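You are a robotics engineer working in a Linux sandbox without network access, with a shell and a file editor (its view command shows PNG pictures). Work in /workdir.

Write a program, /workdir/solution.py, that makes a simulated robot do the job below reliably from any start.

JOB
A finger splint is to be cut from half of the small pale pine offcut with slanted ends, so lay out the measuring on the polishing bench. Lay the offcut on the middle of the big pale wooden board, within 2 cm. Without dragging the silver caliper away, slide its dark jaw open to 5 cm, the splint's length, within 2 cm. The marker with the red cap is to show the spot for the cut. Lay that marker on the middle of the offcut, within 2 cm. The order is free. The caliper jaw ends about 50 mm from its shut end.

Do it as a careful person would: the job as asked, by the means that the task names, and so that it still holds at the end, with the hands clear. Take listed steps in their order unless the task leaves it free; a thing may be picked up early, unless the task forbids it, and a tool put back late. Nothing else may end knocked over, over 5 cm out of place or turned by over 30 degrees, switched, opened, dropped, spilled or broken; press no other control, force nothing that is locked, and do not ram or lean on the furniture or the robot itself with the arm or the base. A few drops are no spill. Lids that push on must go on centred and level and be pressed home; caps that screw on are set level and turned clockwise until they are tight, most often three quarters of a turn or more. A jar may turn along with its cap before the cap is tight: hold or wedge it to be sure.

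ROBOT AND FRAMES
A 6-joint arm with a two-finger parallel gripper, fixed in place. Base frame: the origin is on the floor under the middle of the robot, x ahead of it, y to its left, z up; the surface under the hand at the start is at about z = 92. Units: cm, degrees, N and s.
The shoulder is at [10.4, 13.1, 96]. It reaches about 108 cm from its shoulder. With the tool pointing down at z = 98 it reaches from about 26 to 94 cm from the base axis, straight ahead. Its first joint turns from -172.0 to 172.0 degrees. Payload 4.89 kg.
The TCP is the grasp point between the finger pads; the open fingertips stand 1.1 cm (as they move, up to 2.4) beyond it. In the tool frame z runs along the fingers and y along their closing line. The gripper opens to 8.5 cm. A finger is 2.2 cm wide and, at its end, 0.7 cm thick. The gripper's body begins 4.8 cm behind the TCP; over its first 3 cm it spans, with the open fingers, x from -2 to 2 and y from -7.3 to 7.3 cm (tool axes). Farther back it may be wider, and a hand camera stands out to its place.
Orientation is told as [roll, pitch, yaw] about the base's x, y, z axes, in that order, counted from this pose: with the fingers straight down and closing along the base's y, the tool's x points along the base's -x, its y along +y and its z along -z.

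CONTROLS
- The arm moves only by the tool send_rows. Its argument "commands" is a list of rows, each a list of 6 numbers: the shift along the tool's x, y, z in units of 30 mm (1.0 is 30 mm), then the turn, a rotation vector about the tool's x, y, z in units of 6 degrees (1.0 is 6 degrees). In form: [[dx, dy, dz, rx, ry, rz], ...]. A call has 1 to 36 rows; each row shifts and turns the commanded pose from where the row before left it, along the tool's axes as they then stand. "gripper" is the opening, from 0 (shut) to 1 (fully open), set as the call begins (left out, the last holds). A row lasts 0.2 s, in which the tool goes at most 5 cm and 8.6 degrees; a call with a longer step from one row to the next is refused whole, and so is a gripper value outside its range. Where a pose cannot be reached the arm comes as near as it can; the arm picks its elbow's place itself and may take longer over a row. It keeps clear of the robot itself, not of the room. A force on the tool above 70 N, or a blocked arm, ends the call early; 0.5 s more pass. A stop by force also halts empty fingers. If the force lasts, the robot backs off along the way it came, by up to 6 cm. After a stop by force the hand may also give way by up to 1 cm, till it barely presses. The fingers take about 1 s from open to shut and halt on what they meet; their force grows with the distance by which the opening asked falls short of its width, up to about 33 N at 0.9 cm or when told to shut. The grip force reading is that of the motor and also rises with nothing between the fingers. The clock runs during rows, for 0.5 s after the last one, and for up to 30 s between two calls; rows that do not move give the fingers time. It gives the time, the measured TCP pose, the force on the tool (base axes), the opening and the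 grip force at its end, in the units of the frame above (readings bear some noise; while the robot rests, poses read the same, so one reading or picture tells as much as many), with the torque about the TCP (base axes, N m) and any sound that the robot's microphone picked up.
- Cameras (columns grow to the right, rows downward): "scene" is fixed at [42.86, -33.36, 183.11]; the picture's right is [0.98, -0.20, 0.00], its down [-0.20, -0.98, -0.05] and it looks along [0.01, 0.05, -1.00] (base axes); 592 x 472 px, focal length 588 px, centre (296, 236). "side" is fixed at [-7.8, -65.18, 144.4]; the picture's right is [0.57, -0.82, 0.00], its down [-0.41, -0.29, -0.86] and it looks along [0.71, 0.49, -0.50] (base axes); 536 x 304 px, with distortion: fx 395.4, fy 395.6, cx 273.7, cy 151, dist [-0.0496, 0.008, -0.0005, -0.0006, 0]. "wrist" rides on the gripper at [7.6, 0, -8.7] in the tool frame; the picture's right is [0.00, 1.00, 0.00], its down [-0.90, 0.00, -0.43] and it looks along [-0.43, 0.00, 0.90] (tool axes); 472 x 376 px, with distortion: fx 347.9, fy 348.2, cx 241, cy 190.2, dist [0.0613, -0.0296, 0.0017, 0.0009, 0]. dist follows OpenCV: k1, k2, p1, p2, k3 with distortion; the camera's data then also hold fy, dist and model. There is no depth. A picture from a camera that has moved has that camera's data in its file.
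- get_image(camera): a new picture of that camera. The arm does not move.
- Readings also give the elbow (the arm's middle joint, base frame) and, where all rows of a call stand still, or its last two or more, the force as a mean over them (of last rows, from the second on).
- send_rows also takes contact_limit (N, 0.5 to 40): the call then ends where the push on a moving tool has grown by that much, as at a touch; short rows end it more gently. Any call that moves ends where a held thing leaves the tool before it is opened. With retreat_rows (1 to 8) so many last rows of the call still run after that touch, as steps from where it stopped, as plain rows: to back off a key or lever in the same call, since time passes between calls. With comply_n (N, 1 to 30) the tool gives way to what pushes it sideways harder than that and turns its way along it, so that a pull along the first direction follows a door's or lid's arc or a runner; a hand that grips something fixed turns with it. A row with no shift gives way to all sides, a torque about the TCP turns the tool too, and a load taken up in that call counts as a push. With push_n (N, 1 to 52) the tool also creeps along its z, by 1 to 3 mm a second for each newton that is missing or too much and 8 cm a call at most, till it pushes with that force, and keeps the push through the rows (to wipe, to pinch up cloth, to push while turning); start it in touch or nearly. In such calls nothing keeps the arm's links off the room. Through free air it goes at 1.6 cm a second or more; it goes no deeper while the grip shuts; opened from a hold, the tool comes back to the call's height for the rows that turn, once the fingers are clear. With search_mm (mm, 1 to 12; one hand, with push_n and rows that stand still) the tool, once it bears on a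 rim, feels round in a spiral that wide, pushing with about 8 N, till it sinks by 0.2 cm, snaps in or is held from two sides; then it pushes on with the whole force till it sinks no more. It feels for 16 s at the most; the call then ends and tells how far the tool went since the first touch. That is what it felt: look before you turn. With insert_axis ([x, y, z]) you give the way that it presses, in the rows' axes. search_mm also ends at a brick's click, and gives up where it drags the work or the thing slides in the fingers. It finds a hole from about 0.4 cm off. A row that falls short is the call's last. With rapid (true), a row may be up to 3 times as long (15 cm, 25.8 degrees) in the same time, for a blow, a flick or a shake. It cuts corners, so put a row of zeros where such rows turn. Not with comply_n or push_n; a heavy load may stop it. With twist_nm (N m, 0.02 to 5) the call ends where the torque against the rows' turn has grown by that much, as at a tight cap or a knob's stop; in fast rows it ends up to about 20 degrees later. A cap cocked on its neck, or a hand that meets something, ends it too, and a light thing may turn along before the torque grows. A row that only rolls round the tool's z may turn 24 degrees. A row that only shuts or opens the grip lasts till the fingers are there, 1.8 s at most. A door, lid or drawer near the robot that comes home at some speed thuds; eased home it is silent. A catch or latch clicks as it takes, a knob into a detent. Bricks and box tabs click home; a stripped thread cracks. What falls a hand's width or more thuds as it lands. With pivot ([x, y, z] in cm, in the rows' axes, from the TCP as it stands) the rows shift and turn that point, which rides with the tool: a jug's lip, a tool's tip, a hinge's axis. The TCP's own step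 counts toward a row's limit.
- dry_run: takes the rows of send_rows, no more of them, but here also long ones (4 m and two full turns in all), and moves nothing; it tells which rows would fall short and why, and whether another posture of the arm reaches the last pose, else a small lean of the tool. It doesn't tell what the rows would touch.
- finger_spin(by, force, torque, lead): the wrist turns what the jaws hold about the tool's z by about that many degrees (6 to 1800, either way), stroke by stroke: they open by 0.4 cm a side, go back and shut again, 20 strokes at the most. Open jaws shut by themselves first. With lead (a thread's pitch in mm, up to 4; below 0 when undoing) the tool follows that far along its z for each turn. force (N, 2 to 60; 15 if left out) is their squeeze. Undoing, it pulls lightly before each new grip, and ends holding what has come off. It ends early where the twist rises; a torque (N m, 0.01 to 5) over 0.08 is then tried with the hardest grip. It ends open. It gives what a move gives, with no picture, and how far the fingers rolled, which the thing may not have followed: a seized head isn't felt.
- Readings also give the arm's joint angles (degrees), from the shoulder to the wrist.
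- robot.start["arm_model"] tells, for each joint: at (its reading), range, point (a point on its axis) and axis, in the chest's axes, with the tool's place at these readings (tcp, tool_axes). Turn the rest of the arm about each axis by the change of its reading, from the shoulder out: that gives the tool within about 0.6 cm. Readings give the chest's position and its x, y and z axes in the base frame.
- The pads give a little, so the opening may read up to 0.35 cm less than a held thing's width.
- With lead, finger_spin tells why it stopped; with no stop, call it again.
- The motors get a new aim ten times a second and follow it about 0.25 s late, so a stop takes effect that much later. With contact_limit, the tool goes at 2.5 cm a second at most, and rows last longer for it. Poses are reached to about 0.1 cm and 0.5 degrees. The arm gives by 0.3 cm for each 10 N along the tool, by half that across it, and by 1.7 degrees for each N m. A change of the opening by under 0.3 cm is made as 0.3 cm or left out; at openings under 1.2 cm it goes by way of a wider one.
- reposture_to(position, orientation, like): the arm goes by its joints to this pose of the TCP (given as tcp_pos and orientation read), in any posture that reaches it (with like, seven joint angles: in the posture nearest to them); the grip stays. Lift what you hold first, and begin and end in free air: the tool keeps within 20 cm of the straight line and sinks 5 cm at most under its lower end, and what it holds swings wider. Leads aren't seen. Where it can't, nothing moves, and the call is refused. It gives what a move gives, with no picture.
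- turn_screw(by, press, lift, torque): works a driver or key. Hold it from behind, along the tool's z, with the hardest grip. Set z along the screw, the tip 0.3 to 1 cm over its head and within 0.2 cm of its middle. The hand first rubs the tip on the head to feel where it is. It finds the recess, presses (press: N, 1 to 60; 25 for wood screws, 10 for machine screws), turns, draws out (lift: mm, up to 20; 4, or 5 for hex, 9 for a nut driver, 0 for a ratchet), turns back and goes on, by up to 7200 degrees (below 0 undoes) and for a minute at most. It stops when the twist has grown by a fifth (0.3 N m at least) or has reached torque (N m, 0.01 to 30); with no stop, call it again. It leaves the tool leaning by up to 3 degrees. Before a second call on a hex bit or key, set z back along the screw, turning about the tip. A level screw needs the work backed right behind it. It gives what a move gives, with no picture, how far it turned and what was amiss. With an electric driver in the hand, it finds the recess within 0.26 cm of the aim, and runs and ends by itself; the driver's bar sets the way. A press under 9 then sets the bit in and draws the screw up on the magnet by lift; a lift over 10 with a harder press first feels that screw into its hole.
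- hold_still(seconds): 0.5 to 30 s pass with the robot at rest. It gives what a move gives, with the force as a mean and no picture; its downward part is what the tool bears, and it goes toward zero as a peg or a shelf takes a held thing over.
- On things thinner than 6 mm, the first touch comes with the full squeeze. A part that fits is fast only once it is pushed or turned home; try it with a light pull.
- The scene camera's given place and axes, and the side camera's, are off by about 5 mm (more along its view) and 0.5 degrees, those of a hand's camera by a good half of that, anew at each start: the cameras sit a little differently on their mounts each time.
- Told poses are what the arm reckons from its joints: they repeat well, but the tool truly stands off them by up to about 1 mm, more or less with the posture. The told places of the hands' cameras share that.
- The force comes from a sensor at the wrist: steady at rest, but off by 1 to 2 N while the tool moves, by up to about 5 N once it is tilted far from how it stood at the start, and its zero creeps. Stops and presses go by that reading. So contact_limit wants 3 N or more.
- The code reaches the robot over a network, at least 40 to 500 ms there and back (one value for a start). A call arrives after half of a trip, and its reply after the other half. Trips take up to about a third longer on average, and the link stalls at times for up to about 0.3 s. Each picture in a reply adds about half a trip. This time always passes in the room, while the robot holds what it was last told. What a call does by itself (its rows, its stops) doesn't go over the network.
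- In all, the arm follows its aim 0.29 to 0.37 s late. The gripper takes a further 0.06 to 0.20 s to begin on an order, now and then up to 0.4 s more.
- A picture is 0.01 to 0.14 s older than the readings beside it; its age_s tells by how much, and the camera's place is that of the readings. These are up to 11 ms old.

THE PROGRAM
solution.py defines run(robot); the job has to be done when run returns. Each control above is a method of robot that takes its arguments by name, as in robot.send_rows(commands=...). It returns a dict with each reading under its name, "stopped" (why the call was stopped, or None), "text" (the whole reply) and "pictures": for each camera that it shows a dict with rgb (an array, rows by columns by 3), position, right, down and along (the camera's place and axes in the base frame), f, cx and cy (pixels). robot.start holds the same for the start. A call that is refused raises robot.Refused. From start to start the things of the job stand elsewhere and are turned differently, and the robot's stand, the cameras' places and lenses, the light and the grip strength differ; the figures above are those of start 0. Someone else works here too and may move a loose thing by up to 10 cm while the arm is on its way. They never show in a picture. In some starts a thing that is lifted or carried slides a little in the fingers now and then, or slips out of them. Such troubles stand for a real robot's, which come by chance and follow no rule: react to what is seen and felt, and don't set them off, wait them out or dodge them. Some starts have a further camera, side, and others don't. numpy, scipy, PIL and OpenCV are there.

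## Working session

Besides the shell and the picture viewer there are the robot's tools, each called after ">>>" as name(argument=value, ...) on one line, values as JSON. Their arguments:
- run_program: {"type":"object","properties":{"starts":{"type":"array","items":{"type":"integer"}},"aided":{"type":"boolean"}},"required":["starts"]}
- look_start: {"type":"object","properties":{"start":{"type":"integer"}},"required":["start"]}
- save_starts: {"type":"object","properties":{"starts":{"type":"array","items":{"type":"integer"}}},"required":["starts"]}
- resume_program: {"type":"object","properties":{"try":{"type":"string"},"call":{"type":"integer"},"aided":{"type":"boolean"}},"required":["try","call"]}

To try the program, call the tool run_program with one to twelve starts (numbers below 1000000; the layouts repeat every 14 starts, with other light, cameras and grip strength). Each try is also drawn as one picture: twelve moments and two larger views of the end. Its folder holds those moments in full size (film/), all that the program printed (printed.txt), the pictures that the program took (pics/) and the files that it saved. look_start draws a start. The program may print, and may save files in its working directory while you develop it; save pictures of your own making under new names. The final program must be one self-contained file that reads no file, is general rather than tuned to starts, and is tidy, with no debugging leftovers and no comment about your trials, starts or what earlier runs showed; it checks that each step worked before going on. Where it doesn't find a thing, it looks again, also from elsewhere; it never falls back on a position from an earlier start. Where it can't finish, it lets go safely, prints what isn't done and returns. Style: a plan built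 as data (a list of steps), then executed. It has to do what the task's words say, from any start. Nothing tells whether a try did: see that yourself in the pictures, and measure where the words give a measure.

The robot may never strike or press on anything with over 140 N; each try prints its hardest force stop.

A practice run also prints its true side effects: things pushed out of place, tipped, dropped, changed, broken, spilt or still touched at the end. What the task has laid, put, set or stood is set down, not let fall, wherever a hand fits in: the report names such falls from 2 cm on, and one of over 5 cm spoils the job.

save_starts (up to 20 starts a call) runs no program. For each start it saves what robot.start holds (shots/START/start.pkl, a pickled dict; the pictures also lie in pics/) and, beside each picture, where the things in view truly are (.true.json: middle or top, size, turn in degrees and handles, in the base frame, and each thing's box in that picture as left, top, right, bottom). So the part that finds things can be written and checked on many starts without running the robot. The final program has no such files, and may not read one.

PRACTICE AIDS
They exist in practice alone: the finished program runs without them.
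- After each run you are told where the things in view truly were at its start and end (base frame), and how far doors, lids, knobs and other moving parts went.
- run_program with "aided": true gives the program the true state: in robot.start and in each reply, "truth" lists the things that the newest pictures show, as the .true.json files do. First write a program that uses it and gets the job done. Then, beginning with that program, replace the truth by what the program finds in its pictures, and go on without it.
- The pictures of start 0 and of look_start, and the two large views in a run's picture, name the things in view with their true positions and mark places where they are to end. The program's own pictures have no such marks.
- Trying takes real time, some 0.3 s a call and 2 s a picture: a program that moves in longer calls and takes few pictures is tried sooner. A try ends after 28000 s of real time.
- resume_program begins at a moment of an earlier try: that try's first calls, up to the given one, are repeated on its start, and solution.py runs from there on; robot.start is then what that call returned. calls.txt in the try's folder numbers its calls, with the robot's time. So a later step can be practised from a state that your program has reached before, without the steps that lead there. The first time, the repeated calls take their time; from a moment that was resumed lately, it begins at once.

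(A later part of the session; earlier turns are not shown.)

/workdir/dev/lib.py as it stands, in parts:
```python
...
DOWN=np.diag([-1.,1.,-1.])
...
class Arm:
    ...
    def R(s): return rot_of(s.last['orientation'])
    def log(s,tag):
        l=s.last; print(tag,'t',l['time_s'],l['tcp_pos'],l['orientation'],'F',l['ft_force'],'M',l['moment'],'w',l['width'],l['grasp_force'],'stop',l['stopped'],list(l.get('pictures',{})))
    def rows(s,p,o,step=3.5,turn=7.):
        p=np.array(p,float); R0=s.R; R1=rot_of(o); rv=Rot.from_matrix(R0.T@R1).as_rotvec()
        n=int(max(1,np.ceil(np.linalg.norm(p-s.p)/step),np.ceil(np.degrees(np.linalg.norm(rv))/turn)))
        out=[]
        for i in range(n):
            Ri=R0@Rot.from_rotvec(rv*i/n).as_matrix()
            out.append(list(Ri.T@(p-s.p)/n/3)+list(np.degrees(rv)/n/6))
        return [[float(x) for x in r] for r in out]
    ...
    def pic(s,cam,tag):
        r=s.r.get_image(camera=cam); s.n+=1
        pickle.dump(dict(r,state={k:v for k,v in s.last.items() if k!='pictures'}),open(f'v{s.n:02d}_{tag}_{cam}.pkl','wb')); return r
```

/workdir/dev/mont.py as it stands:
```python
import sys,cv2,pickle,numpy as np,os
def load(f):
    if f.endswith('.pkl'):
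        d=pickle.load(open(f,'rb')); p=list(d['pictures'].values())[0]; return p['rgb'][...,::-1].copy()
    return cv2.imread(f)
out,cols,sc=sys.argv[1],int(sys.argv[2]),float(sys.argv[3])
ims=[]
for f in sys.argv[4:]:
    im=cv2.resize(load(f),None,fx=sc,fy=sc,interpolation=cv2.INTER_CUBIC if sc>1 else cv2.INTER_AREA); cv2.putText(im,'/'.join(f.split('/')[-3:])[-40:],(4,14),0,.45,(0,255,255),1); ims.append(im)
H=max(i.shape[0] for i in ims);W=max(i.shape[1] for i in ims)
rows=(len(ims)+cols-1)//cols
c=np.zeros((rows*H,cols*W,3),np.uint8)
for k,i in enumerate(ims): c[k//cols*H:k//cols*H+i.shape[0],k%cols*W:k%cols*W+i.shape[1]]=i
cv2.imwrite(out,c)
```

View /tmp/a.png

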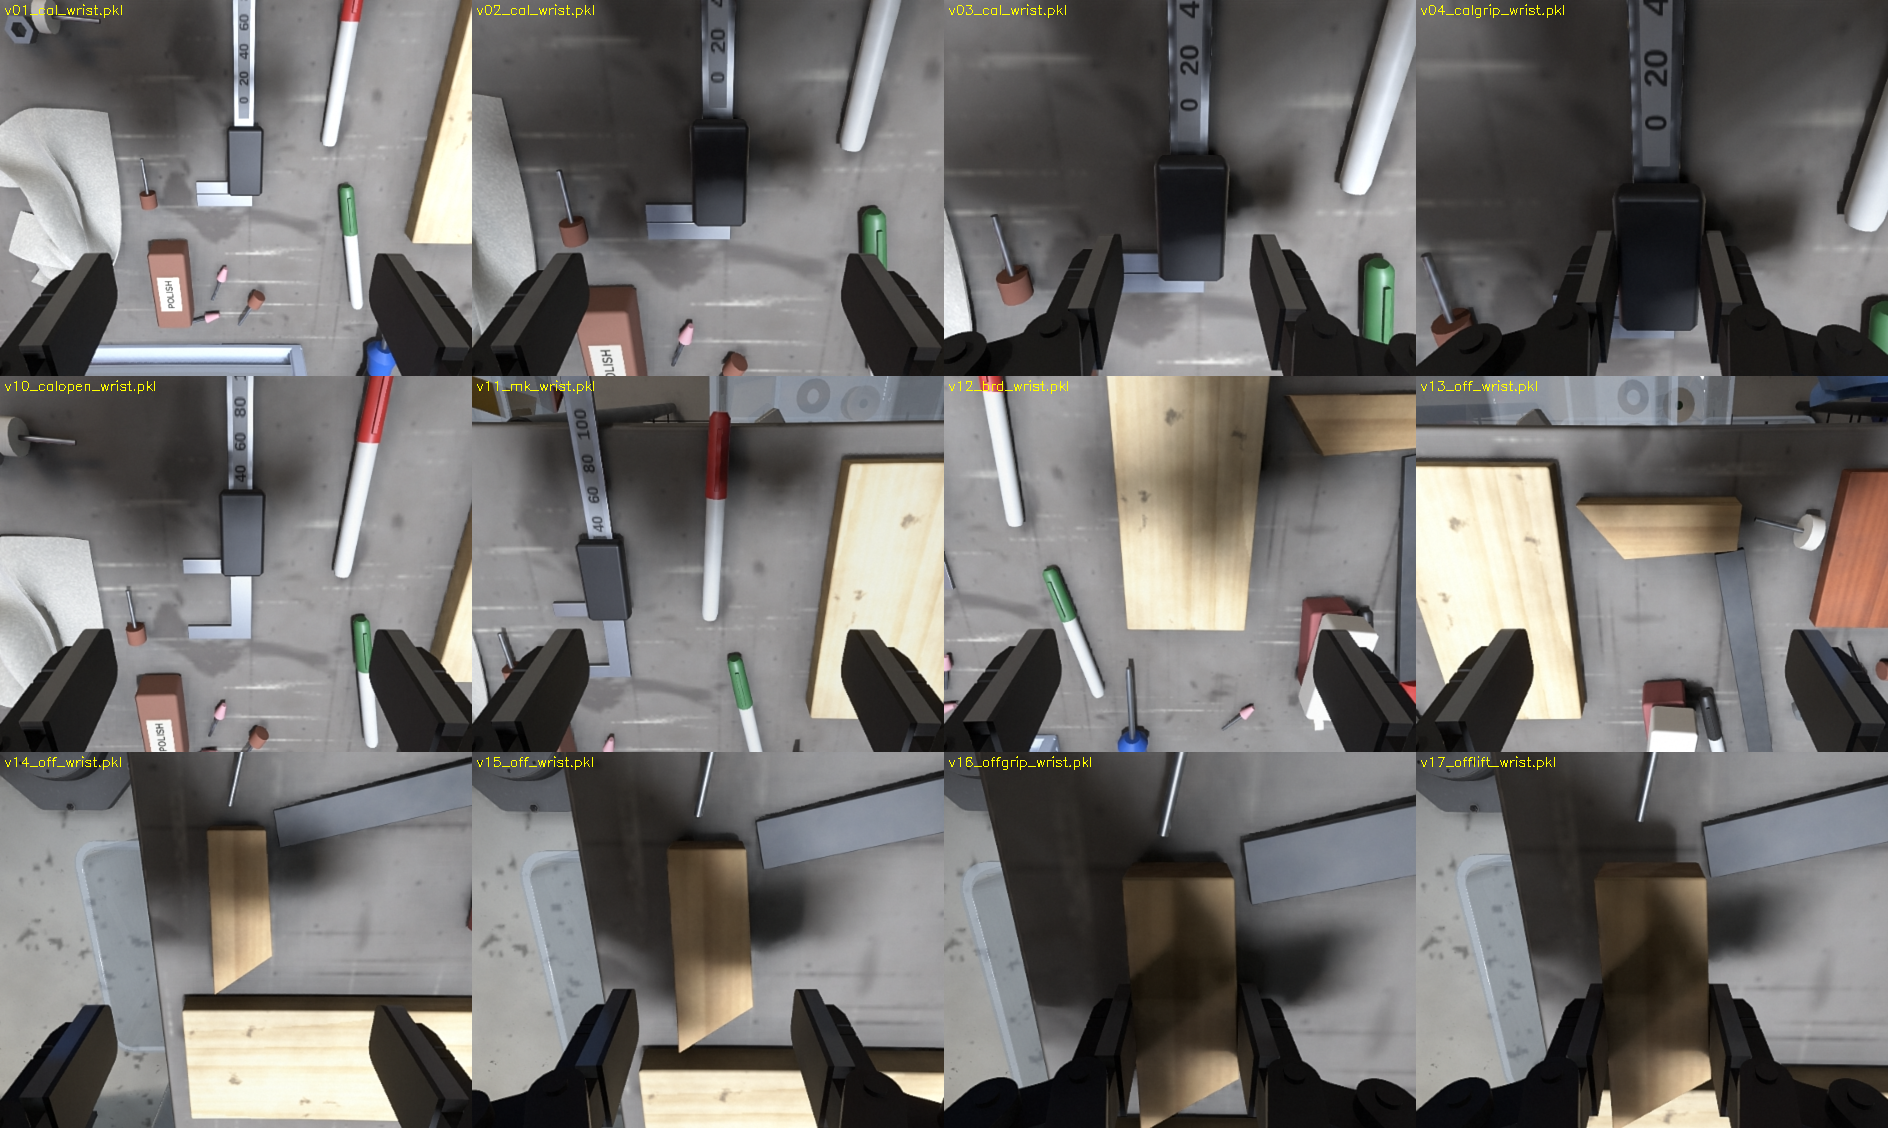

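View /tmp/b.png

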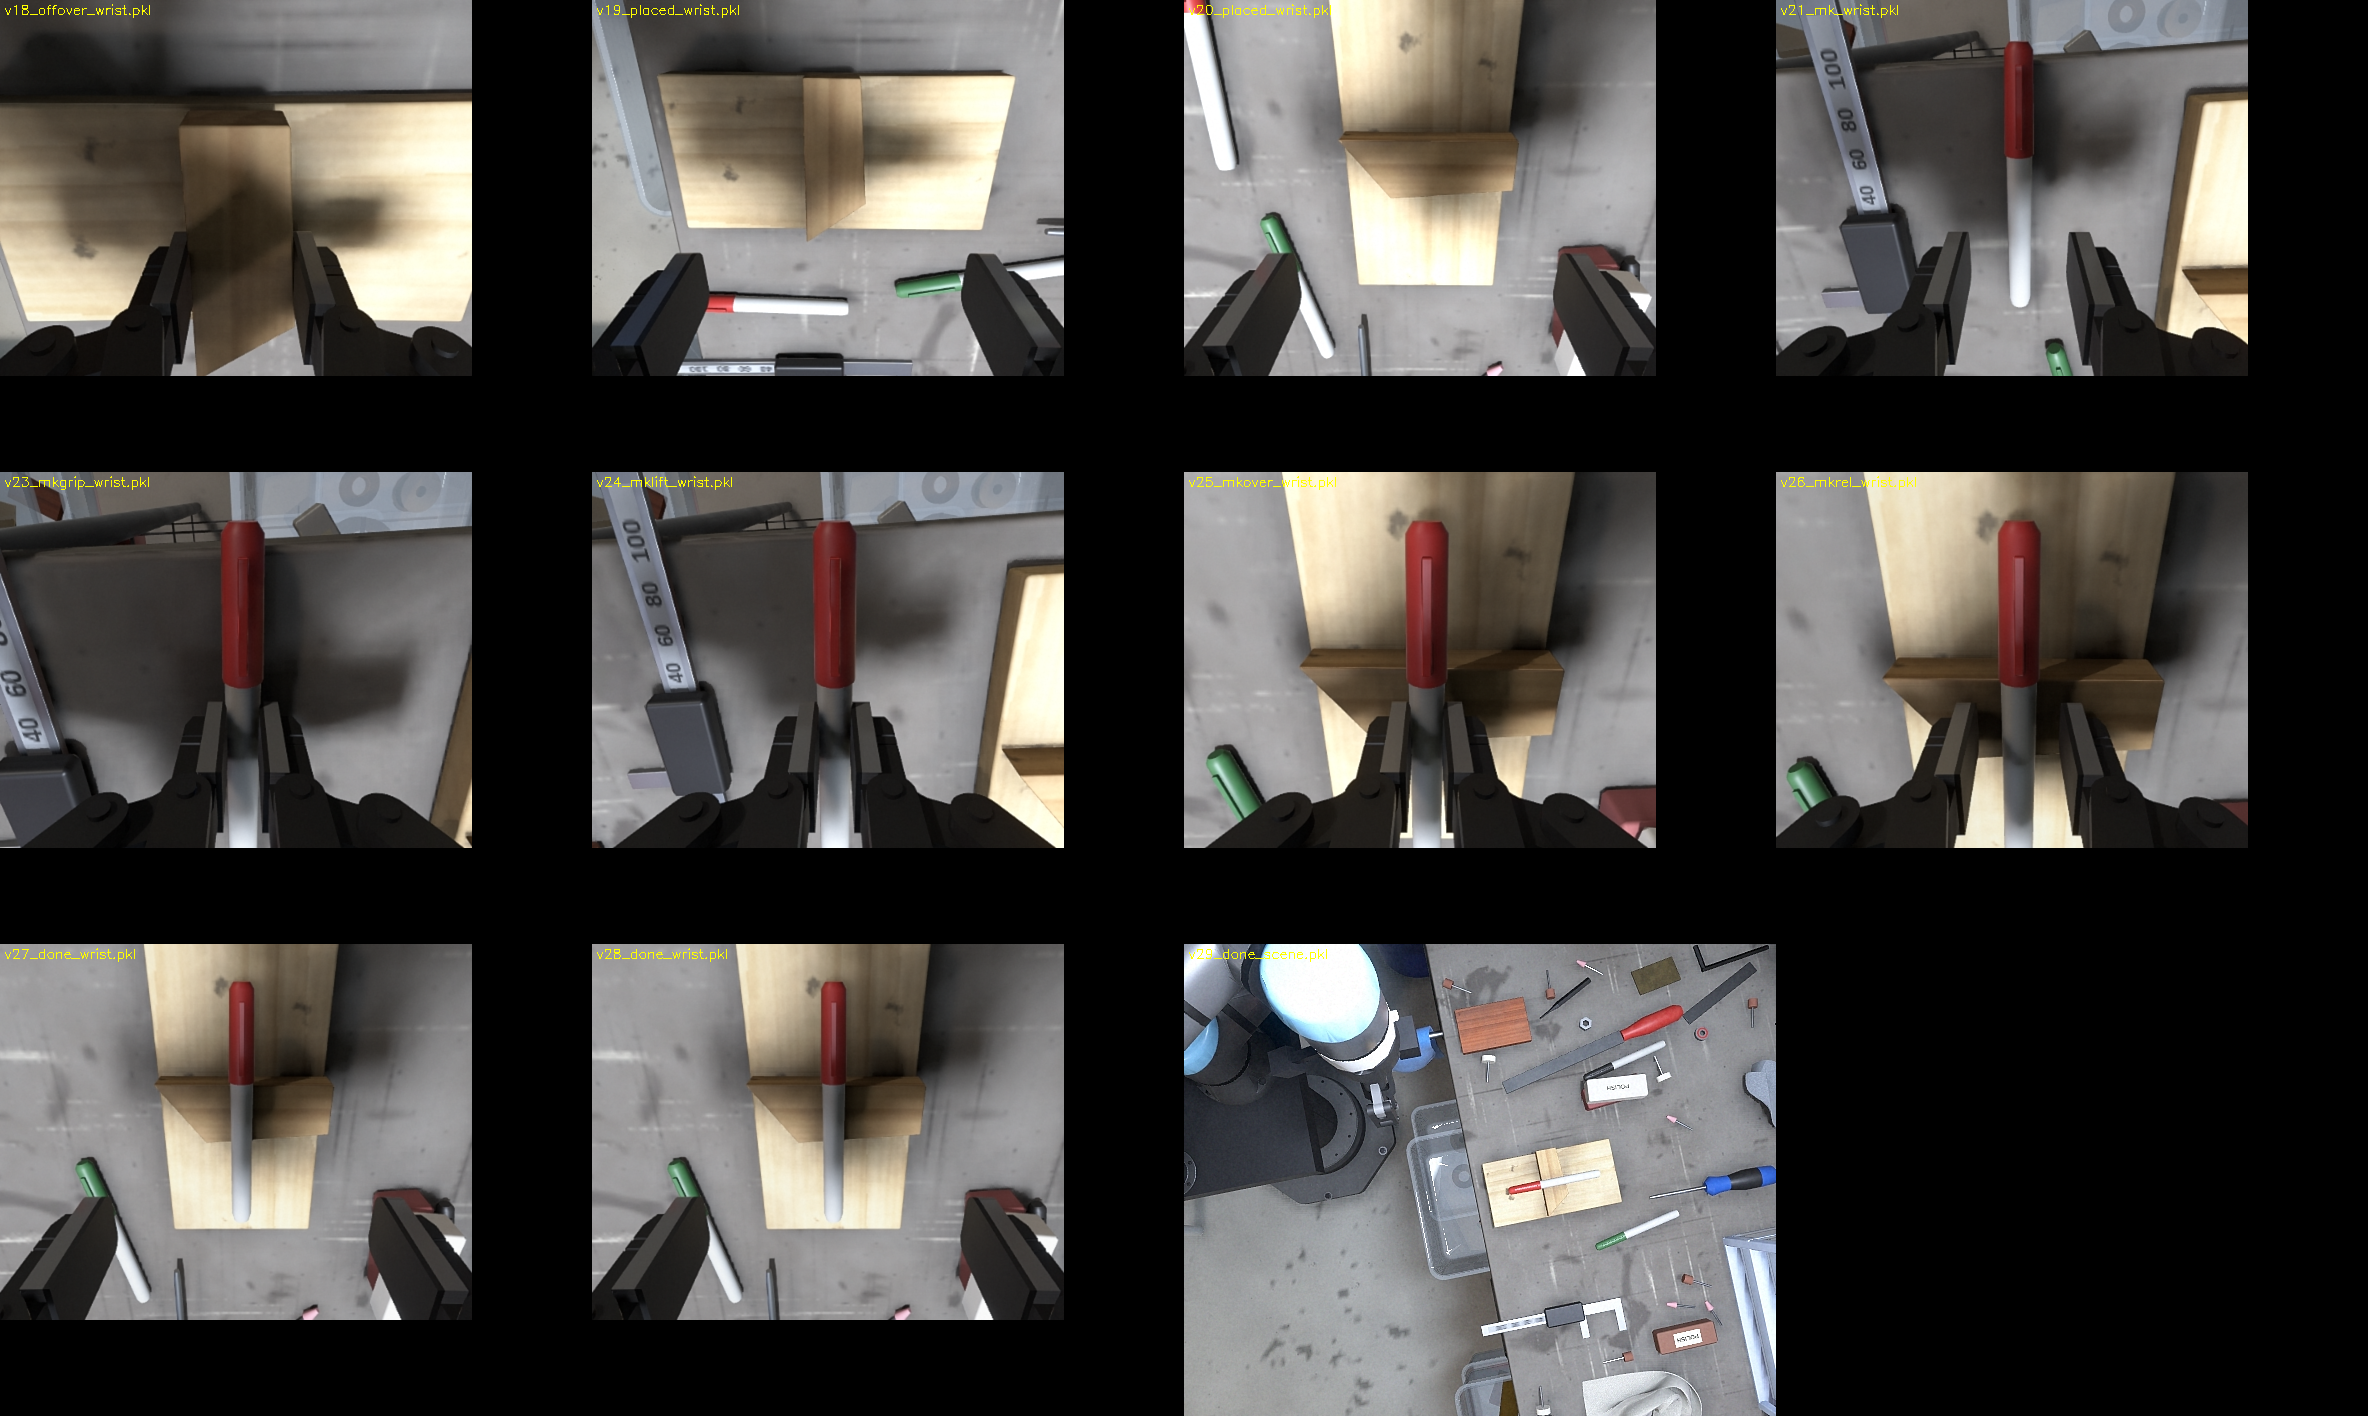

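```bash
cd /workdir; cat > dev/e2.py <<'E'
def run(robot):
    a=Arm(robot)
    print(robot.start['joint angles'])
    r=robot.dry_run(commands=a.rows([45,-20,115],[0,0,0],step=10)); print(r['text'], {k:v for k,v in r.items() if k not in('text','truth')})
    for p in ([20,-52,115],[35,-35,120],[40,-20,120],[45,-10,120],[45,0,125],[40,10,125],[30,-30,135],[35,0,140],[30,20,135]):
        az=np.degrees(np.arctan2(p[1],p[0]-6))-15
        try:
            r=robot.reposture_to(position=p,orientation=[0,0,0],like=[az,0,0,85,85,90,az]); print('OK',p,r['text']); a.last=r; break
        except robot.Refused as e: print('refused',p,e)
    a.pic('scene','after')
E
cat dev/lib.py dev/e2.py > solution.py
```

```text
(no output)
```

>>> run_program(starts=[11], aided=true)

```text
start 11: the program ran to its end; ended at 1 s after 11 calls; force stops 0; side effects: none; picture: runs/004_start11/film.png
truly, at the start (base frame, cm): split pine offcut middle [44.0, -15.8, 92.9], turned -90.0 degrees; bare maple board middle [50.0, -27.0, 92.9], turned 180.0 degrees; caliper jaw middle [52.7, -47.1, 93.0], slid to -0.0 (shut 0.0, open 13.0); marker middle [46.3, -39.6, 92.8], turned 177.0 degrees; felt bob middle [41.9, -59.0, 93.1], turned -94.0 degrees; hex nut middle [42.6, -62.9, 92.4], turned 59.0 degrees; slide caliper middle [46.0, -48.7, 92.2], turned 180.0 degrees; ball bearing middle [41.1, -71.5, 92.5], turned 7.0 degrees; sanding drum middle [54.6, -55.5, 92.7], turned 2.0 degrees; rag middle [57.7, -63.2, 93.3], its own corners [[64.5, -67.4, 93.4], [57.6, -67.2, 92.1], [54.7, -69.7, 92.1], [48.6, -57.9, 92.1]], 47% lying open
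truly, at the end (base frame, cm): split pine offcut middle [44.0, -15.8, 92.9], turned -90.0 degrees; bare maple board middle [50.0, -27.0, 92.9], turned 180.0 degrees; caliper jaw middle [52.7, -47.1, 93.0], slid to -0.0 (shut 0.0, open 13.0); marker middle [46.3, -39.6, 92.8], turned 177.0 degrees; felt bob middle [41.9, -59.0, 93.1], turned -94.0 degrees; hex nut middle [42.6, -62.9, 92.4], turned 59.0 degrees; slide caliper middle [46.0, -48.7, 92.2], turned 180.0 degrees; ball bearing middle [41.1, -71.5, 92.5], turned 7.0 degrees; sanding drum middle [54.6, -55.5, 92.7], turned 2.0 degrees; rag middle [57.7, -63.2, 93.3], its own corners [[64.5, -67.4, 93.4], [57.6, -67.2, 92.1], [54.7, -69.7, 92.1], [48.6, -57.9, 92.1]], 47% lying open
truly, parts that move: caliper jaw slides from 0 (shut) to 130 (open) mm: -0 at the start, -0 to -0 on the way, -0 at the end
[119.3, -84.4, 0.0, 53.4, -31.0, 90.0, 119.3]
would fall short: row 5 (row 5: joint 1 at its end (1 is at the shoulder); short by 0.8 cm and 0.0 degrees; another posture of the arm reaches the last pose) {'stopped': None, 'would fall short': 'row 5 (row 5: joint 1 at its end (1 is at the shoulder); short by 0.8 cm and 0.0 degrees; another posture of the arm reaches the last pose)', 'pictures': {}}
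refused [20, -52, 115] it found no way there; nothing moved
refused [35, -35, 120] it found no way there; nothing moved
refused [40, -20, 120] it found no way there; nothing moved
refused [45, -10, 120] it found no way there; nothing moved
refused [45, 0, 125] it found no way there; nothing moved
refused [40, 10, 125] it found no way there; nothing moved
refused [30, -30, 135] it found no way there; nothing moved
refused [35, 0, 140] it found no way there; nothing moved
refused [30, 20, 135] it found no way there; nothing moved
```

>>> save_starts(starts=[28,29,30,31,32,33,34,35,36,37,38,39,40,41,42,43,44,45,46,47])

```text
shots/28: start.pkl, pics/000_scene.true.json, pics/000_wrist.true.json, pics/000_side.true.json
shots/29: start.pkl, pics/000_scene.true.json, pics/000_wrist.true.json, pics/000_side.true.json
shots/30: start.pkl, pics/000_scene.true.json, pics/000_wrist.true.json, pics/000_side.true.json
shots/31: start.pkl, pics/000_scene.true.json, pics/000_wrist.true.json, pics/000_side.true.json
shots/32: start.pkl, pics/000_scene.true.json, pics/000_wrist.true.json, pics/000_side.true.json
shots/33: start.pkl, pics/000_scene.true.json, pics/000_wrist.true.json, pics/000_side.true.json
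shots/34: start.pkl, pics/000_scene.true.json, pics/000_wrist.true.json, pics/000_side.true.json
shots/35: start.pkl, pics/000_scene.true.json, pics/000_wrist.true.json, pics/000_side.true.json
shots/36: start.pkl, pics/000_scene.true.json, pics/000_wrist.true.json, pics/000_side.true.json
shots/37: start.pkl, pics/000_scene.true.json, pics/000_wrist.true.json, pics/000_side.true.json
shots/38: start.pkl, pics/000_scene.true.json, pics/000_wrist.true.json, pics/000_side.true.json
shots/39: start.pkl, pics/000_scene.true.json, pics/000_wrist.true.json, pics/000_side.true.json
shots/40: start.pkl, pics/000_scene.true.json, pics/000_wrist.true.json, pics/000_side.true.json
shots/41: start.pkl, pics/000_scene.true.json, pics/000_wrist.true.json, pics/000_side.true.json
shots/42: start.pkl, pics/000_scene.true.json, pics/000_wrist.true.json, pics/000_side.true.json
shots/43: start.pkl, pics/000_scene.true.json, pics/000_wrist.true.json, pics/000_side.true.json
shots/44: start.pkl, pics/000_scene.true.json, pics/000_wrist.true.json, pics/000_side.true.json
shots/45: start.pkl, pics/000_scene.true.json, pics/000_wrist.true.json, pics/000_side.true.json
shots/46: start.pkl, pics/000_scene.true.json, pics/000_wrist.true.json, pics/000_side.true.json
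shots/47: start.pkl, pics/000_scene.true.json, pics/000_wrist.true.json, pics/000_side.true.json
```

>>> save_starts(starts=[48,49,50,51,52,53,54,55,56,57,58,59,60,61,62,63,64,65,66,67])

```text
shots/48: start.pkl, pics/000_scene.true.json, pics/000_wrist.true.json, pics/000_side.true.json
shots/49: start.pkl, pics/000_scene.true.json, pics/000_wrist.true.json, pics/000_side.true.json
shots/50: start.pkl, pics/000_scene.true.json, pics/000_wrist.true.json, pics/000_side.true.json
shots/51: start.pkl, pics/000_scene.true.json, pics/000_wrist.true.json, pics/000_side.true.json
shots/52: start.pkl, pics/000_scene.true.json, pics/000_wrist.true.json, pics/000_side.true.json
shots/53: start.pkl, pics/000_scene.true.json, pics/000_wrist.true.json, pics/000_side.true.json
shots/54: start.pkl, pics/000_scene.true.json, pics/000_wrist.true.json, pics/000_side.true.json
shots/55: start.pkl, pics/000_scene.true.json, pics/000_wrist.true.json, pics/000_side.true.json
shots/56: start.pkl, pics/000_scene.true.json, pics/000_wrist.true.json, pics/000_side.true.json
shots/57: start.pkl, pics/000_scene.true.json, pics/000_wrist.true.json, pics/000_side.true.json
shots/58: start.pkl, pics/000_scene.true.json, pics/000_wrist.true.json, pics/000_side.true.json
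shots/59: start.pkl, pics/000_scene.true.json, pics/000_wrist.true.json, pics/000_side.true.json
shots/60: start.pkl, pics/000_scene.true.json, pics/000_wrist.true.json, pics/000_side.true.json
shots/61: start.pkl, pics/000_scene.true.json, pics/000_wrist.true.json, pics/000_side.true.json
shots/62: start.pkl, pics/000_scene.true.json, pics/000_wrist.true.json, pics/000_side.true.json
shots/63: start.pkl, pics/000_scene.true.json, pics/000_wrist.true.json, pics/000_side.true.json
shots/64: start.pkl, pics/000_scene.true.json, pics/000_wrist.true.json, pics/000_side.true.json
shots/65: start.pkl, pics/000_scene.true.json, pics/000_wrist.true.json, pics/000_side.true.json
shots/66: start.pkl, pics/000_scene.true.json, pics/000_wrist.true.json, pics/000_side.true.json
shots/67: start.pkl, pics/000_scene.true.json, pics/000_wrist.true.json, pics/000_side.true.json
```

```bash
cd /workdir; python3 - <<'E'
import pickle,glob,numpy as np
for f in sorted(glob.glob('shots/*/start.pkl'),key=lambda f:int(f.split('/')[1])):
    d=pickle.load(open(f,'rb')); q=d['joint angles']
    print(f.split('/')[1],d['tcp_pos'],q,list(d['pictures']), 'ODD' if q[0]>30 or q[1]<-40 or q[5]<0 else '')
E
```

```text
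0 [59.54, -3.93, 111.92] [-18.7, 3.8, 0.0, 89.5, 93.3, 90.0, -18.7] ['scene', 'wrist', 'side'] 
1 [18.27, -40.09, 115.17] [-91.6, -12.8, 0.0, 100.0, 87.2, 90.0, -91.6] ['scene', 'wrist', 'side'] 
2 [57.66, 6.16, 115.11] [-8.1, 1.4, 0.0, 87.4, 88.9, 90.0, -8.1] ['scene', 'wrist', 'side'] 
3 [54.85, -11.36, 119.0] [-28.6, -0.8, 0.0, 83.9, 83.1, 90.0, -28.6] ['scene', 'wrist', 'side'] 
4 [47.48, -22.53, 119.27] [-44.9, -4.7, 0.0, 87.2, 82.3, 90.2, -44.7] ['scene', 'wrist', 'side'] 
5 [51.76, -21.62, 117.55] [-40.6, -0.4, 0.0, 85.6, 85.2, 90.0, -40.6] ['scene', 'wrist', 'side'] 
6 [17.67, -51.09, 113.59] [-91.9, 2.0, 0.0, 89.0, 91.0, 90.0, -91.9] ['scene', 'wrist', 'side'] 
7 [43.7, -34.04, 114.19] [-57.4, -0.3, 0.0, 90.5, 90.2, 90.0, -57.4] ['scene', 'wrist', 'side'] 
8 [35.47, -31.94, 112.76] [-65.3, -10.7, 0.0, 101.9, 91.2, 90.0, -65.3] ['scene', 'wrist', 'side'] 
9 [43.86, -31.82, 121.37] [-55.8, -1.4, 0.0, 81.0, 79.7, 89.9, -55.8] ['scene', 'wrist', 'side'] 
10 [55.0, -10.8, 119.7] [-27.9, -0.7, 0.0, 82.7, 82.1, 90.0, -27.9] ['scene', 'wrist', 'side'] 
11 [20.02, -52.34, 109.52] [119.3, -84.4, 0.0, 53.4, -31.0, 90.0, 119.3] ['scene', 'wrist', 'side'] ODD
12 [46.42, -26.34, 111.67] [-49.2, -3.8, 0.0, 97.5, 93.8, 90.0, -49.2] ['scene', 'wrist', 'side'] 
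13 [34.91, -28.55, 116.53] [-63.9, -14.5, 0.0, 99.2, 84.7, 90.0, -63.9] ['scene', 'wrist', 'side'] 
14 [19.6, -43.27, 120.92] [-89.7, -7.2, 0.0, 86.9, 79.9, 90.0, -89.7] ['scene', 'wrist', 'side'] 
15 [12.25, -54.72, 115.97] [-97.6, 5.7, 0.0, 81.6, 87.4, 89.9, -97.5] ['scene', 'wrist', 'side'] 
16 [47.69, -12.35, 121.49] [-34.4, -9.7, 0.0, 88.3, 78.8, 90.0, -34.4] ['scene', 'wrist', 'side'] 
17 [49.24, -26.79, 121.01] [-47.0, 0.7, 0.0, 79.5, 80.1, 90.1, -47.0] ['scene', 'wrist', 'side'] 
18 [42.25, -36.81, 119.21] [-60.4, 1.3, 0.0, 81.5, 82.9, 90.0, -60.4] ['scene', 'wrist', 'side'] 
19 [21.78, -45.44, 120.2] [-87.0, -3.4, 0.0, 84.6, 81.2, 90.0, -87.0] ['scene', 'wrist', 'side'] 
20 [54.3, 8.26, 121.2] [-6.1, -1.9, 0.0, 81.8, 79.8, 90.0, -6.3] ['scene', 'wrist', 'side'] 
21 [43.26, -39.15, 116.19] [-60.7, 4.3, 0.0, 82.7, 87.1, 90.0, -60.7] ['scene', 'wrist', 'side'] 
22 [57.21, -19.76, 115.79] [-35.1, 5.6, 0.0, 81.9, 87.4, 90.3, -34.9] ['scene', 'wrist', 'side'] 
23 [16.94, -49.89, 117.58] [-92.8, 0.3, 0.0, 85.0, 85.3, 90.0, -92.7] ['scene', 'wrist', 'side'] 
24 [13.3, -45.14, 113.44] [-97.9, -7.4, 0.0, 98.1, 90.7, 90.0, -97.9] ['scene', 'wrist', 'side'] 
25 [8.34, -42.45, 112.27] [-105.2, -11.9, 0.0, 103.5, 91.5, 90.0, -105.3] ['scene', 'wrist', 'side'] 
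26 [48.51, -28.09, 120.69] [-48.7, 0.6, 0.0, 80.0, 80.6, 90.0, -48.7] ['scene', 'wrist', 'side'] 
27 [22.78, -44.78, 114.85] [-85.7, -4.4, 0.0, 93.4, 89.0, 90.0, -85.7] ['scene', 'wrist', 'side'] 
28 [45.0, 1.0, 120.03] [-18.6, -16.2, 0.0, 95.3, 79.1, 90.0, -18.5] ['scene', 'wrist', 'side'] 
29 [51.62, -24.13, 115.52] [-42.9, 0.8, 0.0, 87.4, 88.3, 90.1, -42.9] ['scene', 'wrist', 'side'] 
30 [52.02, -20.91, 117.11] [-39.8, -0.5, 0.0, 86.3, 85.8, 90.0, -39.8] ['scene', 'wrist', 'side'] 
31 [42.83, -36.45, 112.27] [-59.7, 1.2, 0.0, 91.7, 92.9, 90.0, -59.7] ['scene', 'wrist', 'side'] 
32 [51.17, -9.76, 117.69] [-29.1, -6.5, 0.0, 91.2, 84.7, 90.0, -29.1] ['scene', 'wrist', 'side'] 
33 [50.34, 3.92, 114.14] [-12.5, -9.1, 0.0, 98.6, 89.4, 90.0, -12.6] ['scene', 'wrist', 'side'] 
34 [13.5, -45.41, 111.52] [-97.5, -6.9, 0.0, 100.5, 93.7, 90.0, -97.5] ['scene', 'wrist', 'side'] 
35 [59.02, -4.37, 114.29] [-19.3, 3.1, 0.0, 86.8, 89.9, 90.0, -19.3] ['scene', 'wrist', 'side'] 
36 [25.53, -49.9, 116.05] [-83.1, 3.7, 0.0, 83.6, 87.3, 90.0, -83.1] ['scene', 'wrist', 'side'] 
37 [47.12, -33.33, 119.29] [-53.7, 3.2, 0.0, 79.4, 82.6, 90.0, -53.7] ['scene', 'wrist', 'side'] 
38 [39.34, -39.92, 119.18] [-65.1, 1.8, 0.0, 81.0, 82.8, 90.0, -65.0] ['scene', 'wrist', 'side'] 
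39 [51.73, -21.63, 113.99] [-40.7, -0.5, 0.0, 90.9, 90.3, 90.0, -40.6] ['scene', 'wrist', 'side'] 
40 [55.87, 10.68, 111.82] [-3.1, 0.1, 0.0, 93.5, 93.6, 90.0, -3.1] ['scene', 'wrist', 'side'] 
41 [14.08, -42.6, 113.39] [-97.3, -10.8, 0.0, 101.0, 90.2, 90.0, -97.3] ['scene', 'wrist', 'side'] 
42 [37.27, -43.1, 113.83] [-68.6, 3.2, 0.0, 87.4, 90.5, 90.1, -68.6] ['scene', 'wrist', 'side'] 
43 [55.23, -2.2, 116.56] [-18.3, -2.3, 0.0, 88.9, 86.5, 90.1, -18.3] ['scene', 'wrist', 'side'] 
44 [30.93, -46.73, 119.45] [-76.6, 3.3, 0.0, 79.1, 82.3, 90.0, -76.6] ['scene', 'wrist', 'side'] 
45 [35.05, -34.32, 115.37] [-67.1, -8.4, 0.0, 96.2, 87.7, 90.0, -67.1] ['scene', 'wrist', 'side'] 
46 [27.23, -38.85, 120.22] [-79.0, -8.8, 0.0, 89.3, 80.6, 90.0, -79.0] ['scene', 'wrist', 'side'] 
47 [33.95, -33.13, 121.68] [-67.9, -9.7, 0.0, 87.9, 78.2, 90.0, -67.8] ['scene', 'wrist', 'side'] 
48 [60.18, -19.86, 111.76] [-33.6, 9.4, 0.0, 83.4, 92.8, 89.9, -33.6] ['scene', 'wrist', 'side'] 
49 [61.62, -7.96, 116.3] [-21.9, 7.4, 0.0, 79.2, 86.5, 90.0, -21.9] ['scene', 'wrist', 'side'] 
50 [52.07, 0.14, 114.5] [-16.7, -6.9, 0.0, 96.2, 89.3, 90.0, -16.7] ['scene', 'wrist', 'side'] 
51 [49.62, 9.19, 113.89] [-5.6, -9.0, 0.0, 98.8, 89.7, 90.0, -5.6] ['scene', 'wrist', 'side'] 
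52 [40.05, -40.06, 114.47] [-64.4, 2.2, 0.0, 87.4, 89.6, 90.0, -64.4] ['scene', 'wrist', 'side'] 
53 [40.29, -38.81, 118.04] [-63.6, 1.4, 0.0, 83.1, 84.4, 90.0, -63.1] ['scene', 'wrist', 'side'] 
54 [55.96, 3.75, 115.25] [-11.2, -1.3, 0.0, 89.9, 88.7, 90.1, -11.3] ['scene', 'wrist', 'side'] 
55 [54.5, -24.97, 115.55] [-41.4, 5.0, 0.0, 83.0, 88.1, 90.0, -41.4] ['scene', 'wrist', 'side'] 
56 [37.65, -41.56, 118.61] [-67.6, 2.1, 0.0, 81.6, 83.6, 90.0, -67.6] ['scene', 'wrist', 'side'] 
57 [45.65, -29.26, 120.83] [-52.2, -1.7, 0.0, 82.1, 80.4, 90.0, -52.2] ['scene', 'wrist', 'side'] 
58 [8.97, -55.35, 112.81] [-100.9, 6.2, 0.0, 85.6, 91.9, 90.0, -100.9] ['scene', 'wrist', 'side'] 
59 [37.75, -41.53, 114.91] [-67.4, 1.8, 0.0, 87.3, 89.0, 90.0, -67.5] ['scene', 'wrist', 'side'] 
60 [41.86, -29.86, 114.35] [-56.5, -6.1, 0.0, 95.6, 89.5, 90.0, -56.5] ['scene', 'wrist', 'side'] 
61 [11.36, -47.22, 113.65] [-99.9, -4.9, 0.0, 95.7, 90.9, 90.0, -99.9] ['scene', 'wrist', 'side'] 
62 [56.18, -15.93, 119.25] [-32.3, 2.8, 0.0, 79.9, 82.6, 90.0, -32.3] ['scene', 'wrist', 'side'] 
63 [16.99, -48.67, 121.27] [-92.8, -0.8, 0.0, 80.5, 79.8, 90.0, -92.8] ['scene', 'wrist', 'side'] 
64 [18.36, -46.92, 112.17] [-91.3, -3.4, 0.0, 96.4, 93.0, 90.0, -91.3] ['scene', 'wrist', 'side'] 
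65 [45.36, -37.96, 116.64] [-58.1, 5.3, 0.0, 81.0, 86.3, 90.1, -58.1] ['scene', 'wrist', 'side'] 
66 [29.48, -33.16, 114.87] [-73.9, -14.7, 0.0, 101.8, 87.1, 90.0, -73.9] ['scene', 'wrist', 'side'] 
67 [44.9, -63.31, 109.5] [-68.8, 34.3, 0.0, 51.9, 86.2, 90.0, -68.8] ['scene', 'wrist', 'side'] 
1000 [12.17, -45.86, 121.36] [-99.2, -5.7, 0.0, 85.0, 79.3, 89.9, -99.2] ['scene', 'wrist', 'side'] 
1001 [13.33, -50.85, 116.98] [-96.9, 0.7, 0.0, 85.5, 86.1, 90.0, -96.8] ['scene', 'wrist', 'side'] 
1002 [13.59, -54.41, 116.26] [-96.2, 5.6, 0.0, 81.3, 86.9, 90.0, -96.1] ['scene', 'wrist', 'side'] 
1003 [52.44, -17.78, 116.1] [-36.5, -1.7, 0.0, 89.1, 87.4, 90.0, -36.5] ['scene', 'wrist', 'side'] 
50007 [22.61, -41.7, 119.09] [-85.6, -8.1, 0.0, 90.5, 82.4, 90.0, -85.6] ['scene', 'wrist', 'side'] 
777777 [30.01, -46.86, 117.1] [-77.6, 2.5, 0.0, 83.3, 85.7, 90.0, -77.6] ['scene', 'wrist', 'side'] 
```

```bash
cd /workdir; cat > dev/e3.py <<'E'
def fk(start,q):
    m=start['arm_model']; p=np.array(m['tcp']); R=np.array(m['tool_axes']).T
    for j in reversed(range(7)):
        T=Rot.from_rotvec(np.array(m['axis'][j])*np.radians(q[j]-m['at'][j])).as_matrix()
        c=np.array(m['point'][j]); p=c+T@(p-c); R=T@R
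    C=np.array(start['chest axes']).T
    return np.array(start['chest position'])+C@p, Rot.from_matrix(C@R@DOWN).as_euler('xyz',degrees=True)
def run(robot):
    a=Arm(robot)
    q=robot.start['joint angles']; b=q[0]
    way=[(b,-60,50),(b,-45,45),(b,-5,45)]+[(x,-5,45) for x in np.linspace(b,-45,5)[1:]]+[(-45,-5,80)]
    for (b,s,e) in way:
        q=[float(v) for v in (b,s,0,e,s+e,90,b)]
        p,o=fk(robot.start,q)
        try:
            r=robot.reposture_to(position=p.tolist(),orientation=o.tolist(),like=q); a.last=r; a.log('ok'); print(q,r['joint angles'])
        except robot.Refused as e: print('refused',q,p,e)
    a.pic('scene','after')
E
cat dev/lib.py dev/e3.py > solution.py
```

```text
(no output)
```

>>> run_program(starts=[11], aided=true)

```text
start 11: the program ran to its end; ended at 2 s after 9 calls; force stops 0; side effects: none; picture: runs/007_start11/film.png
truly, at the start (base frame, cm): split pine offcut middle [44.0, -15.8, 92.9], turned -90.0 degrees; bare maple board middle [50.0, -27.0, 92.9], turned 180.0 degrees; caliper jaw middle [52.7, -47.1, 93.0], slid to -0.0 (shut 0.0, open 13.0); marker middle [46.3, -39.6, 92.8], turned 177.0 degrees; felt bob middle [41.9, -59.0, 93.1], turned -94.0 degrees; hex nut middle [42.6, -62.9, 92.4], turned 59.0 degrees; slide caliper middle [46.0, -48.7, 92.2], turned 180.0 degrees; ball bearing middle [41.1, -71.5, 92.5], turned 7.0 degrees; sanding drum middle [54.6, -55.5, 92.7], turned 2.0 degrees; rag middle [57.7, -63.2, 93.3], its own corners [[64.5, -67.4, 93.4], [57.6, -67.2, 92.1], [54.7, -69.7, 92.1], [48.6, -57.9, 92.1]], 47% lying open
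truly, at the end (base frame, cm): split pine offcut middle [44.0, -15.8, 92.9], turned -90.0 degrees; bare maple board middle [50.0, -27.0, 92.9], turned 180.0 degrees; caliper jaw middle [52.7, -47.1, 93.0], slid to -0.0 (shut 0.0, open 13.0); marker middle [46.3, -39.6, 92.8], turned 177.0 degrees
truly, parts that move: caliper jaw slides from 0 (shut) to 130 (open) mm: -0 at the start, -0 to -0 on the way, -0 at the end
ok t 1.5 [10.73, -35.88, 131.66] [-0.1, 0.0, 0.0] F [0.1, -0.3, 0.4] M [0.04, 0.01, 0.0] w 8.52 0.1 stop None []
[119.3, -60.0, 0.0, 50.0, -10.0, 90.0, 119.3] [119.3, -60.0, 0.0, 50.0, -10.0, 90.0, 119.3]
refused [119.3, -45.0, 0.0, 45.0, 0.0, 90.0, 119.3] [  4.13655043 -24.05633212 141.03833365] it found no way there; nothing moved
refused [119.3, -5.0, 0.0, 45.0, 40.0, 90.0, 119.3] [-21.06941125  20.90927211 144.15588228] it found no way there; nothing moved
refused [78.225, -5.0, 0.0, 45.0, 40.0, 90.0, 78.225] [ -0.65387961  33.55804212 144.15588215] it found no way there; nothing moved
refused [37.14999999999999, -5.0, 0.0, 45.0, 40.0, 90.0, 37.14999999999999] [ 23.04720061  29.6793682  144.15588205] it found no way there; nothing moved
refused [-3.9250000000000114, -5.0, 0.0, 45.0, 40.0, 90.0, -3.9250000000000114] [ 38.36579494  11.18272033 144.15588201] it found no way there; nothing moved
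refused [-45.0, -5.0, 0.0, 45.0, 40.0, 90.0, -45.0] [ 37.76056414 -12.82600747 144.15588207] it found no way there; nothing moved
refused [-45.0, -5.0, 0.0, 80.0, 75.0, 90.0, -45.0] [ 46.71569297 -21.78949033 124.27607666] it found no way there; nothing moved
```

View /workdir/runs/007_start11/film.png

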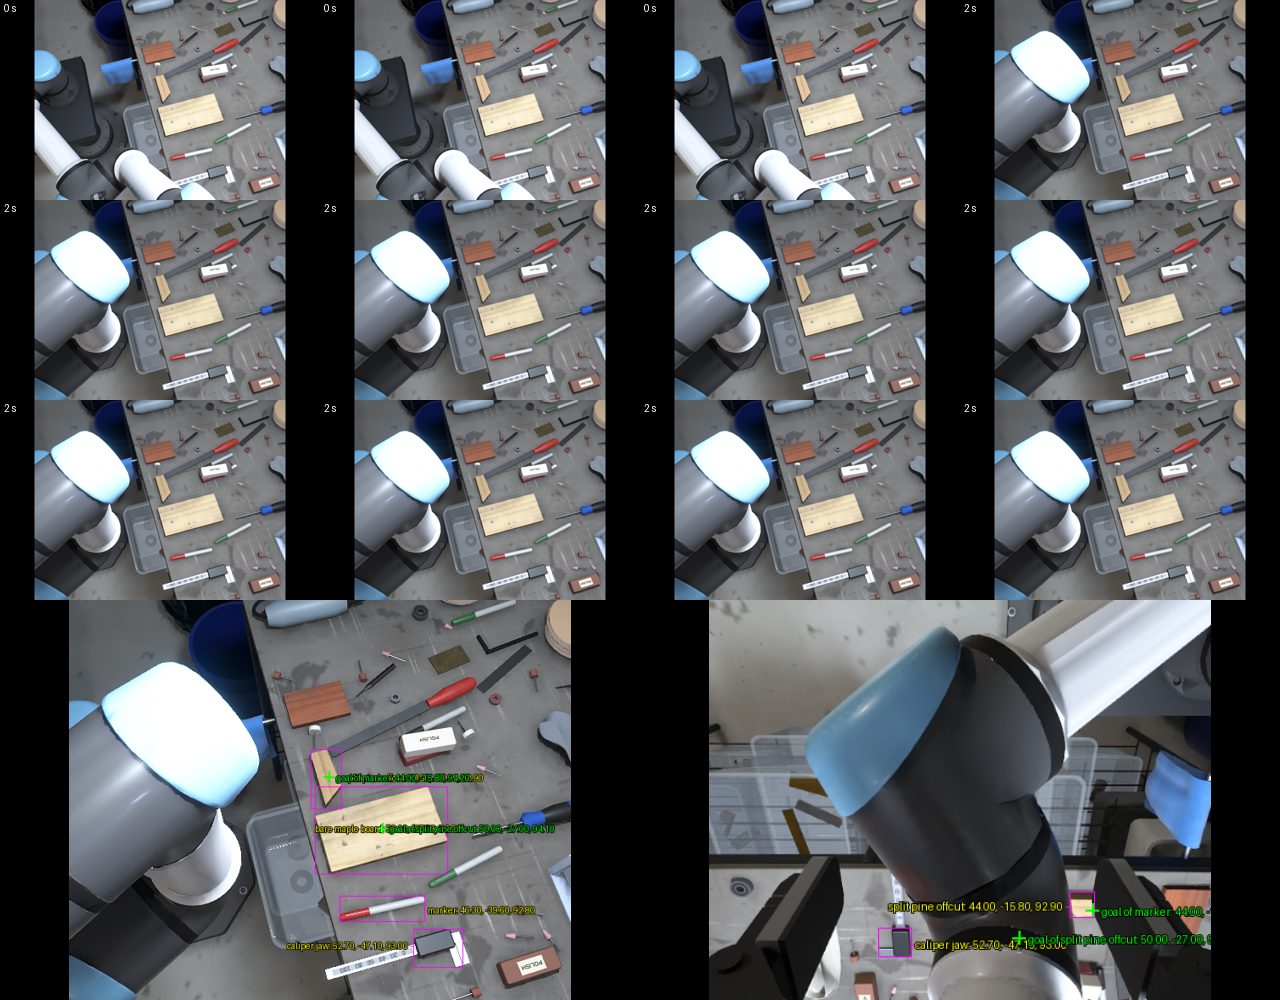

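```bash
cd /workdir; python3 dev/mont.py /tmp/a.png 4 0.9 $(for s in 1 3 4 7 8 9 10 12 13 14 15 16 17 18 19 20 21 22 23 24 25 26 27 28; do echo shots/$s/pics/000_side.png; done)
```

```text
(no output)
```

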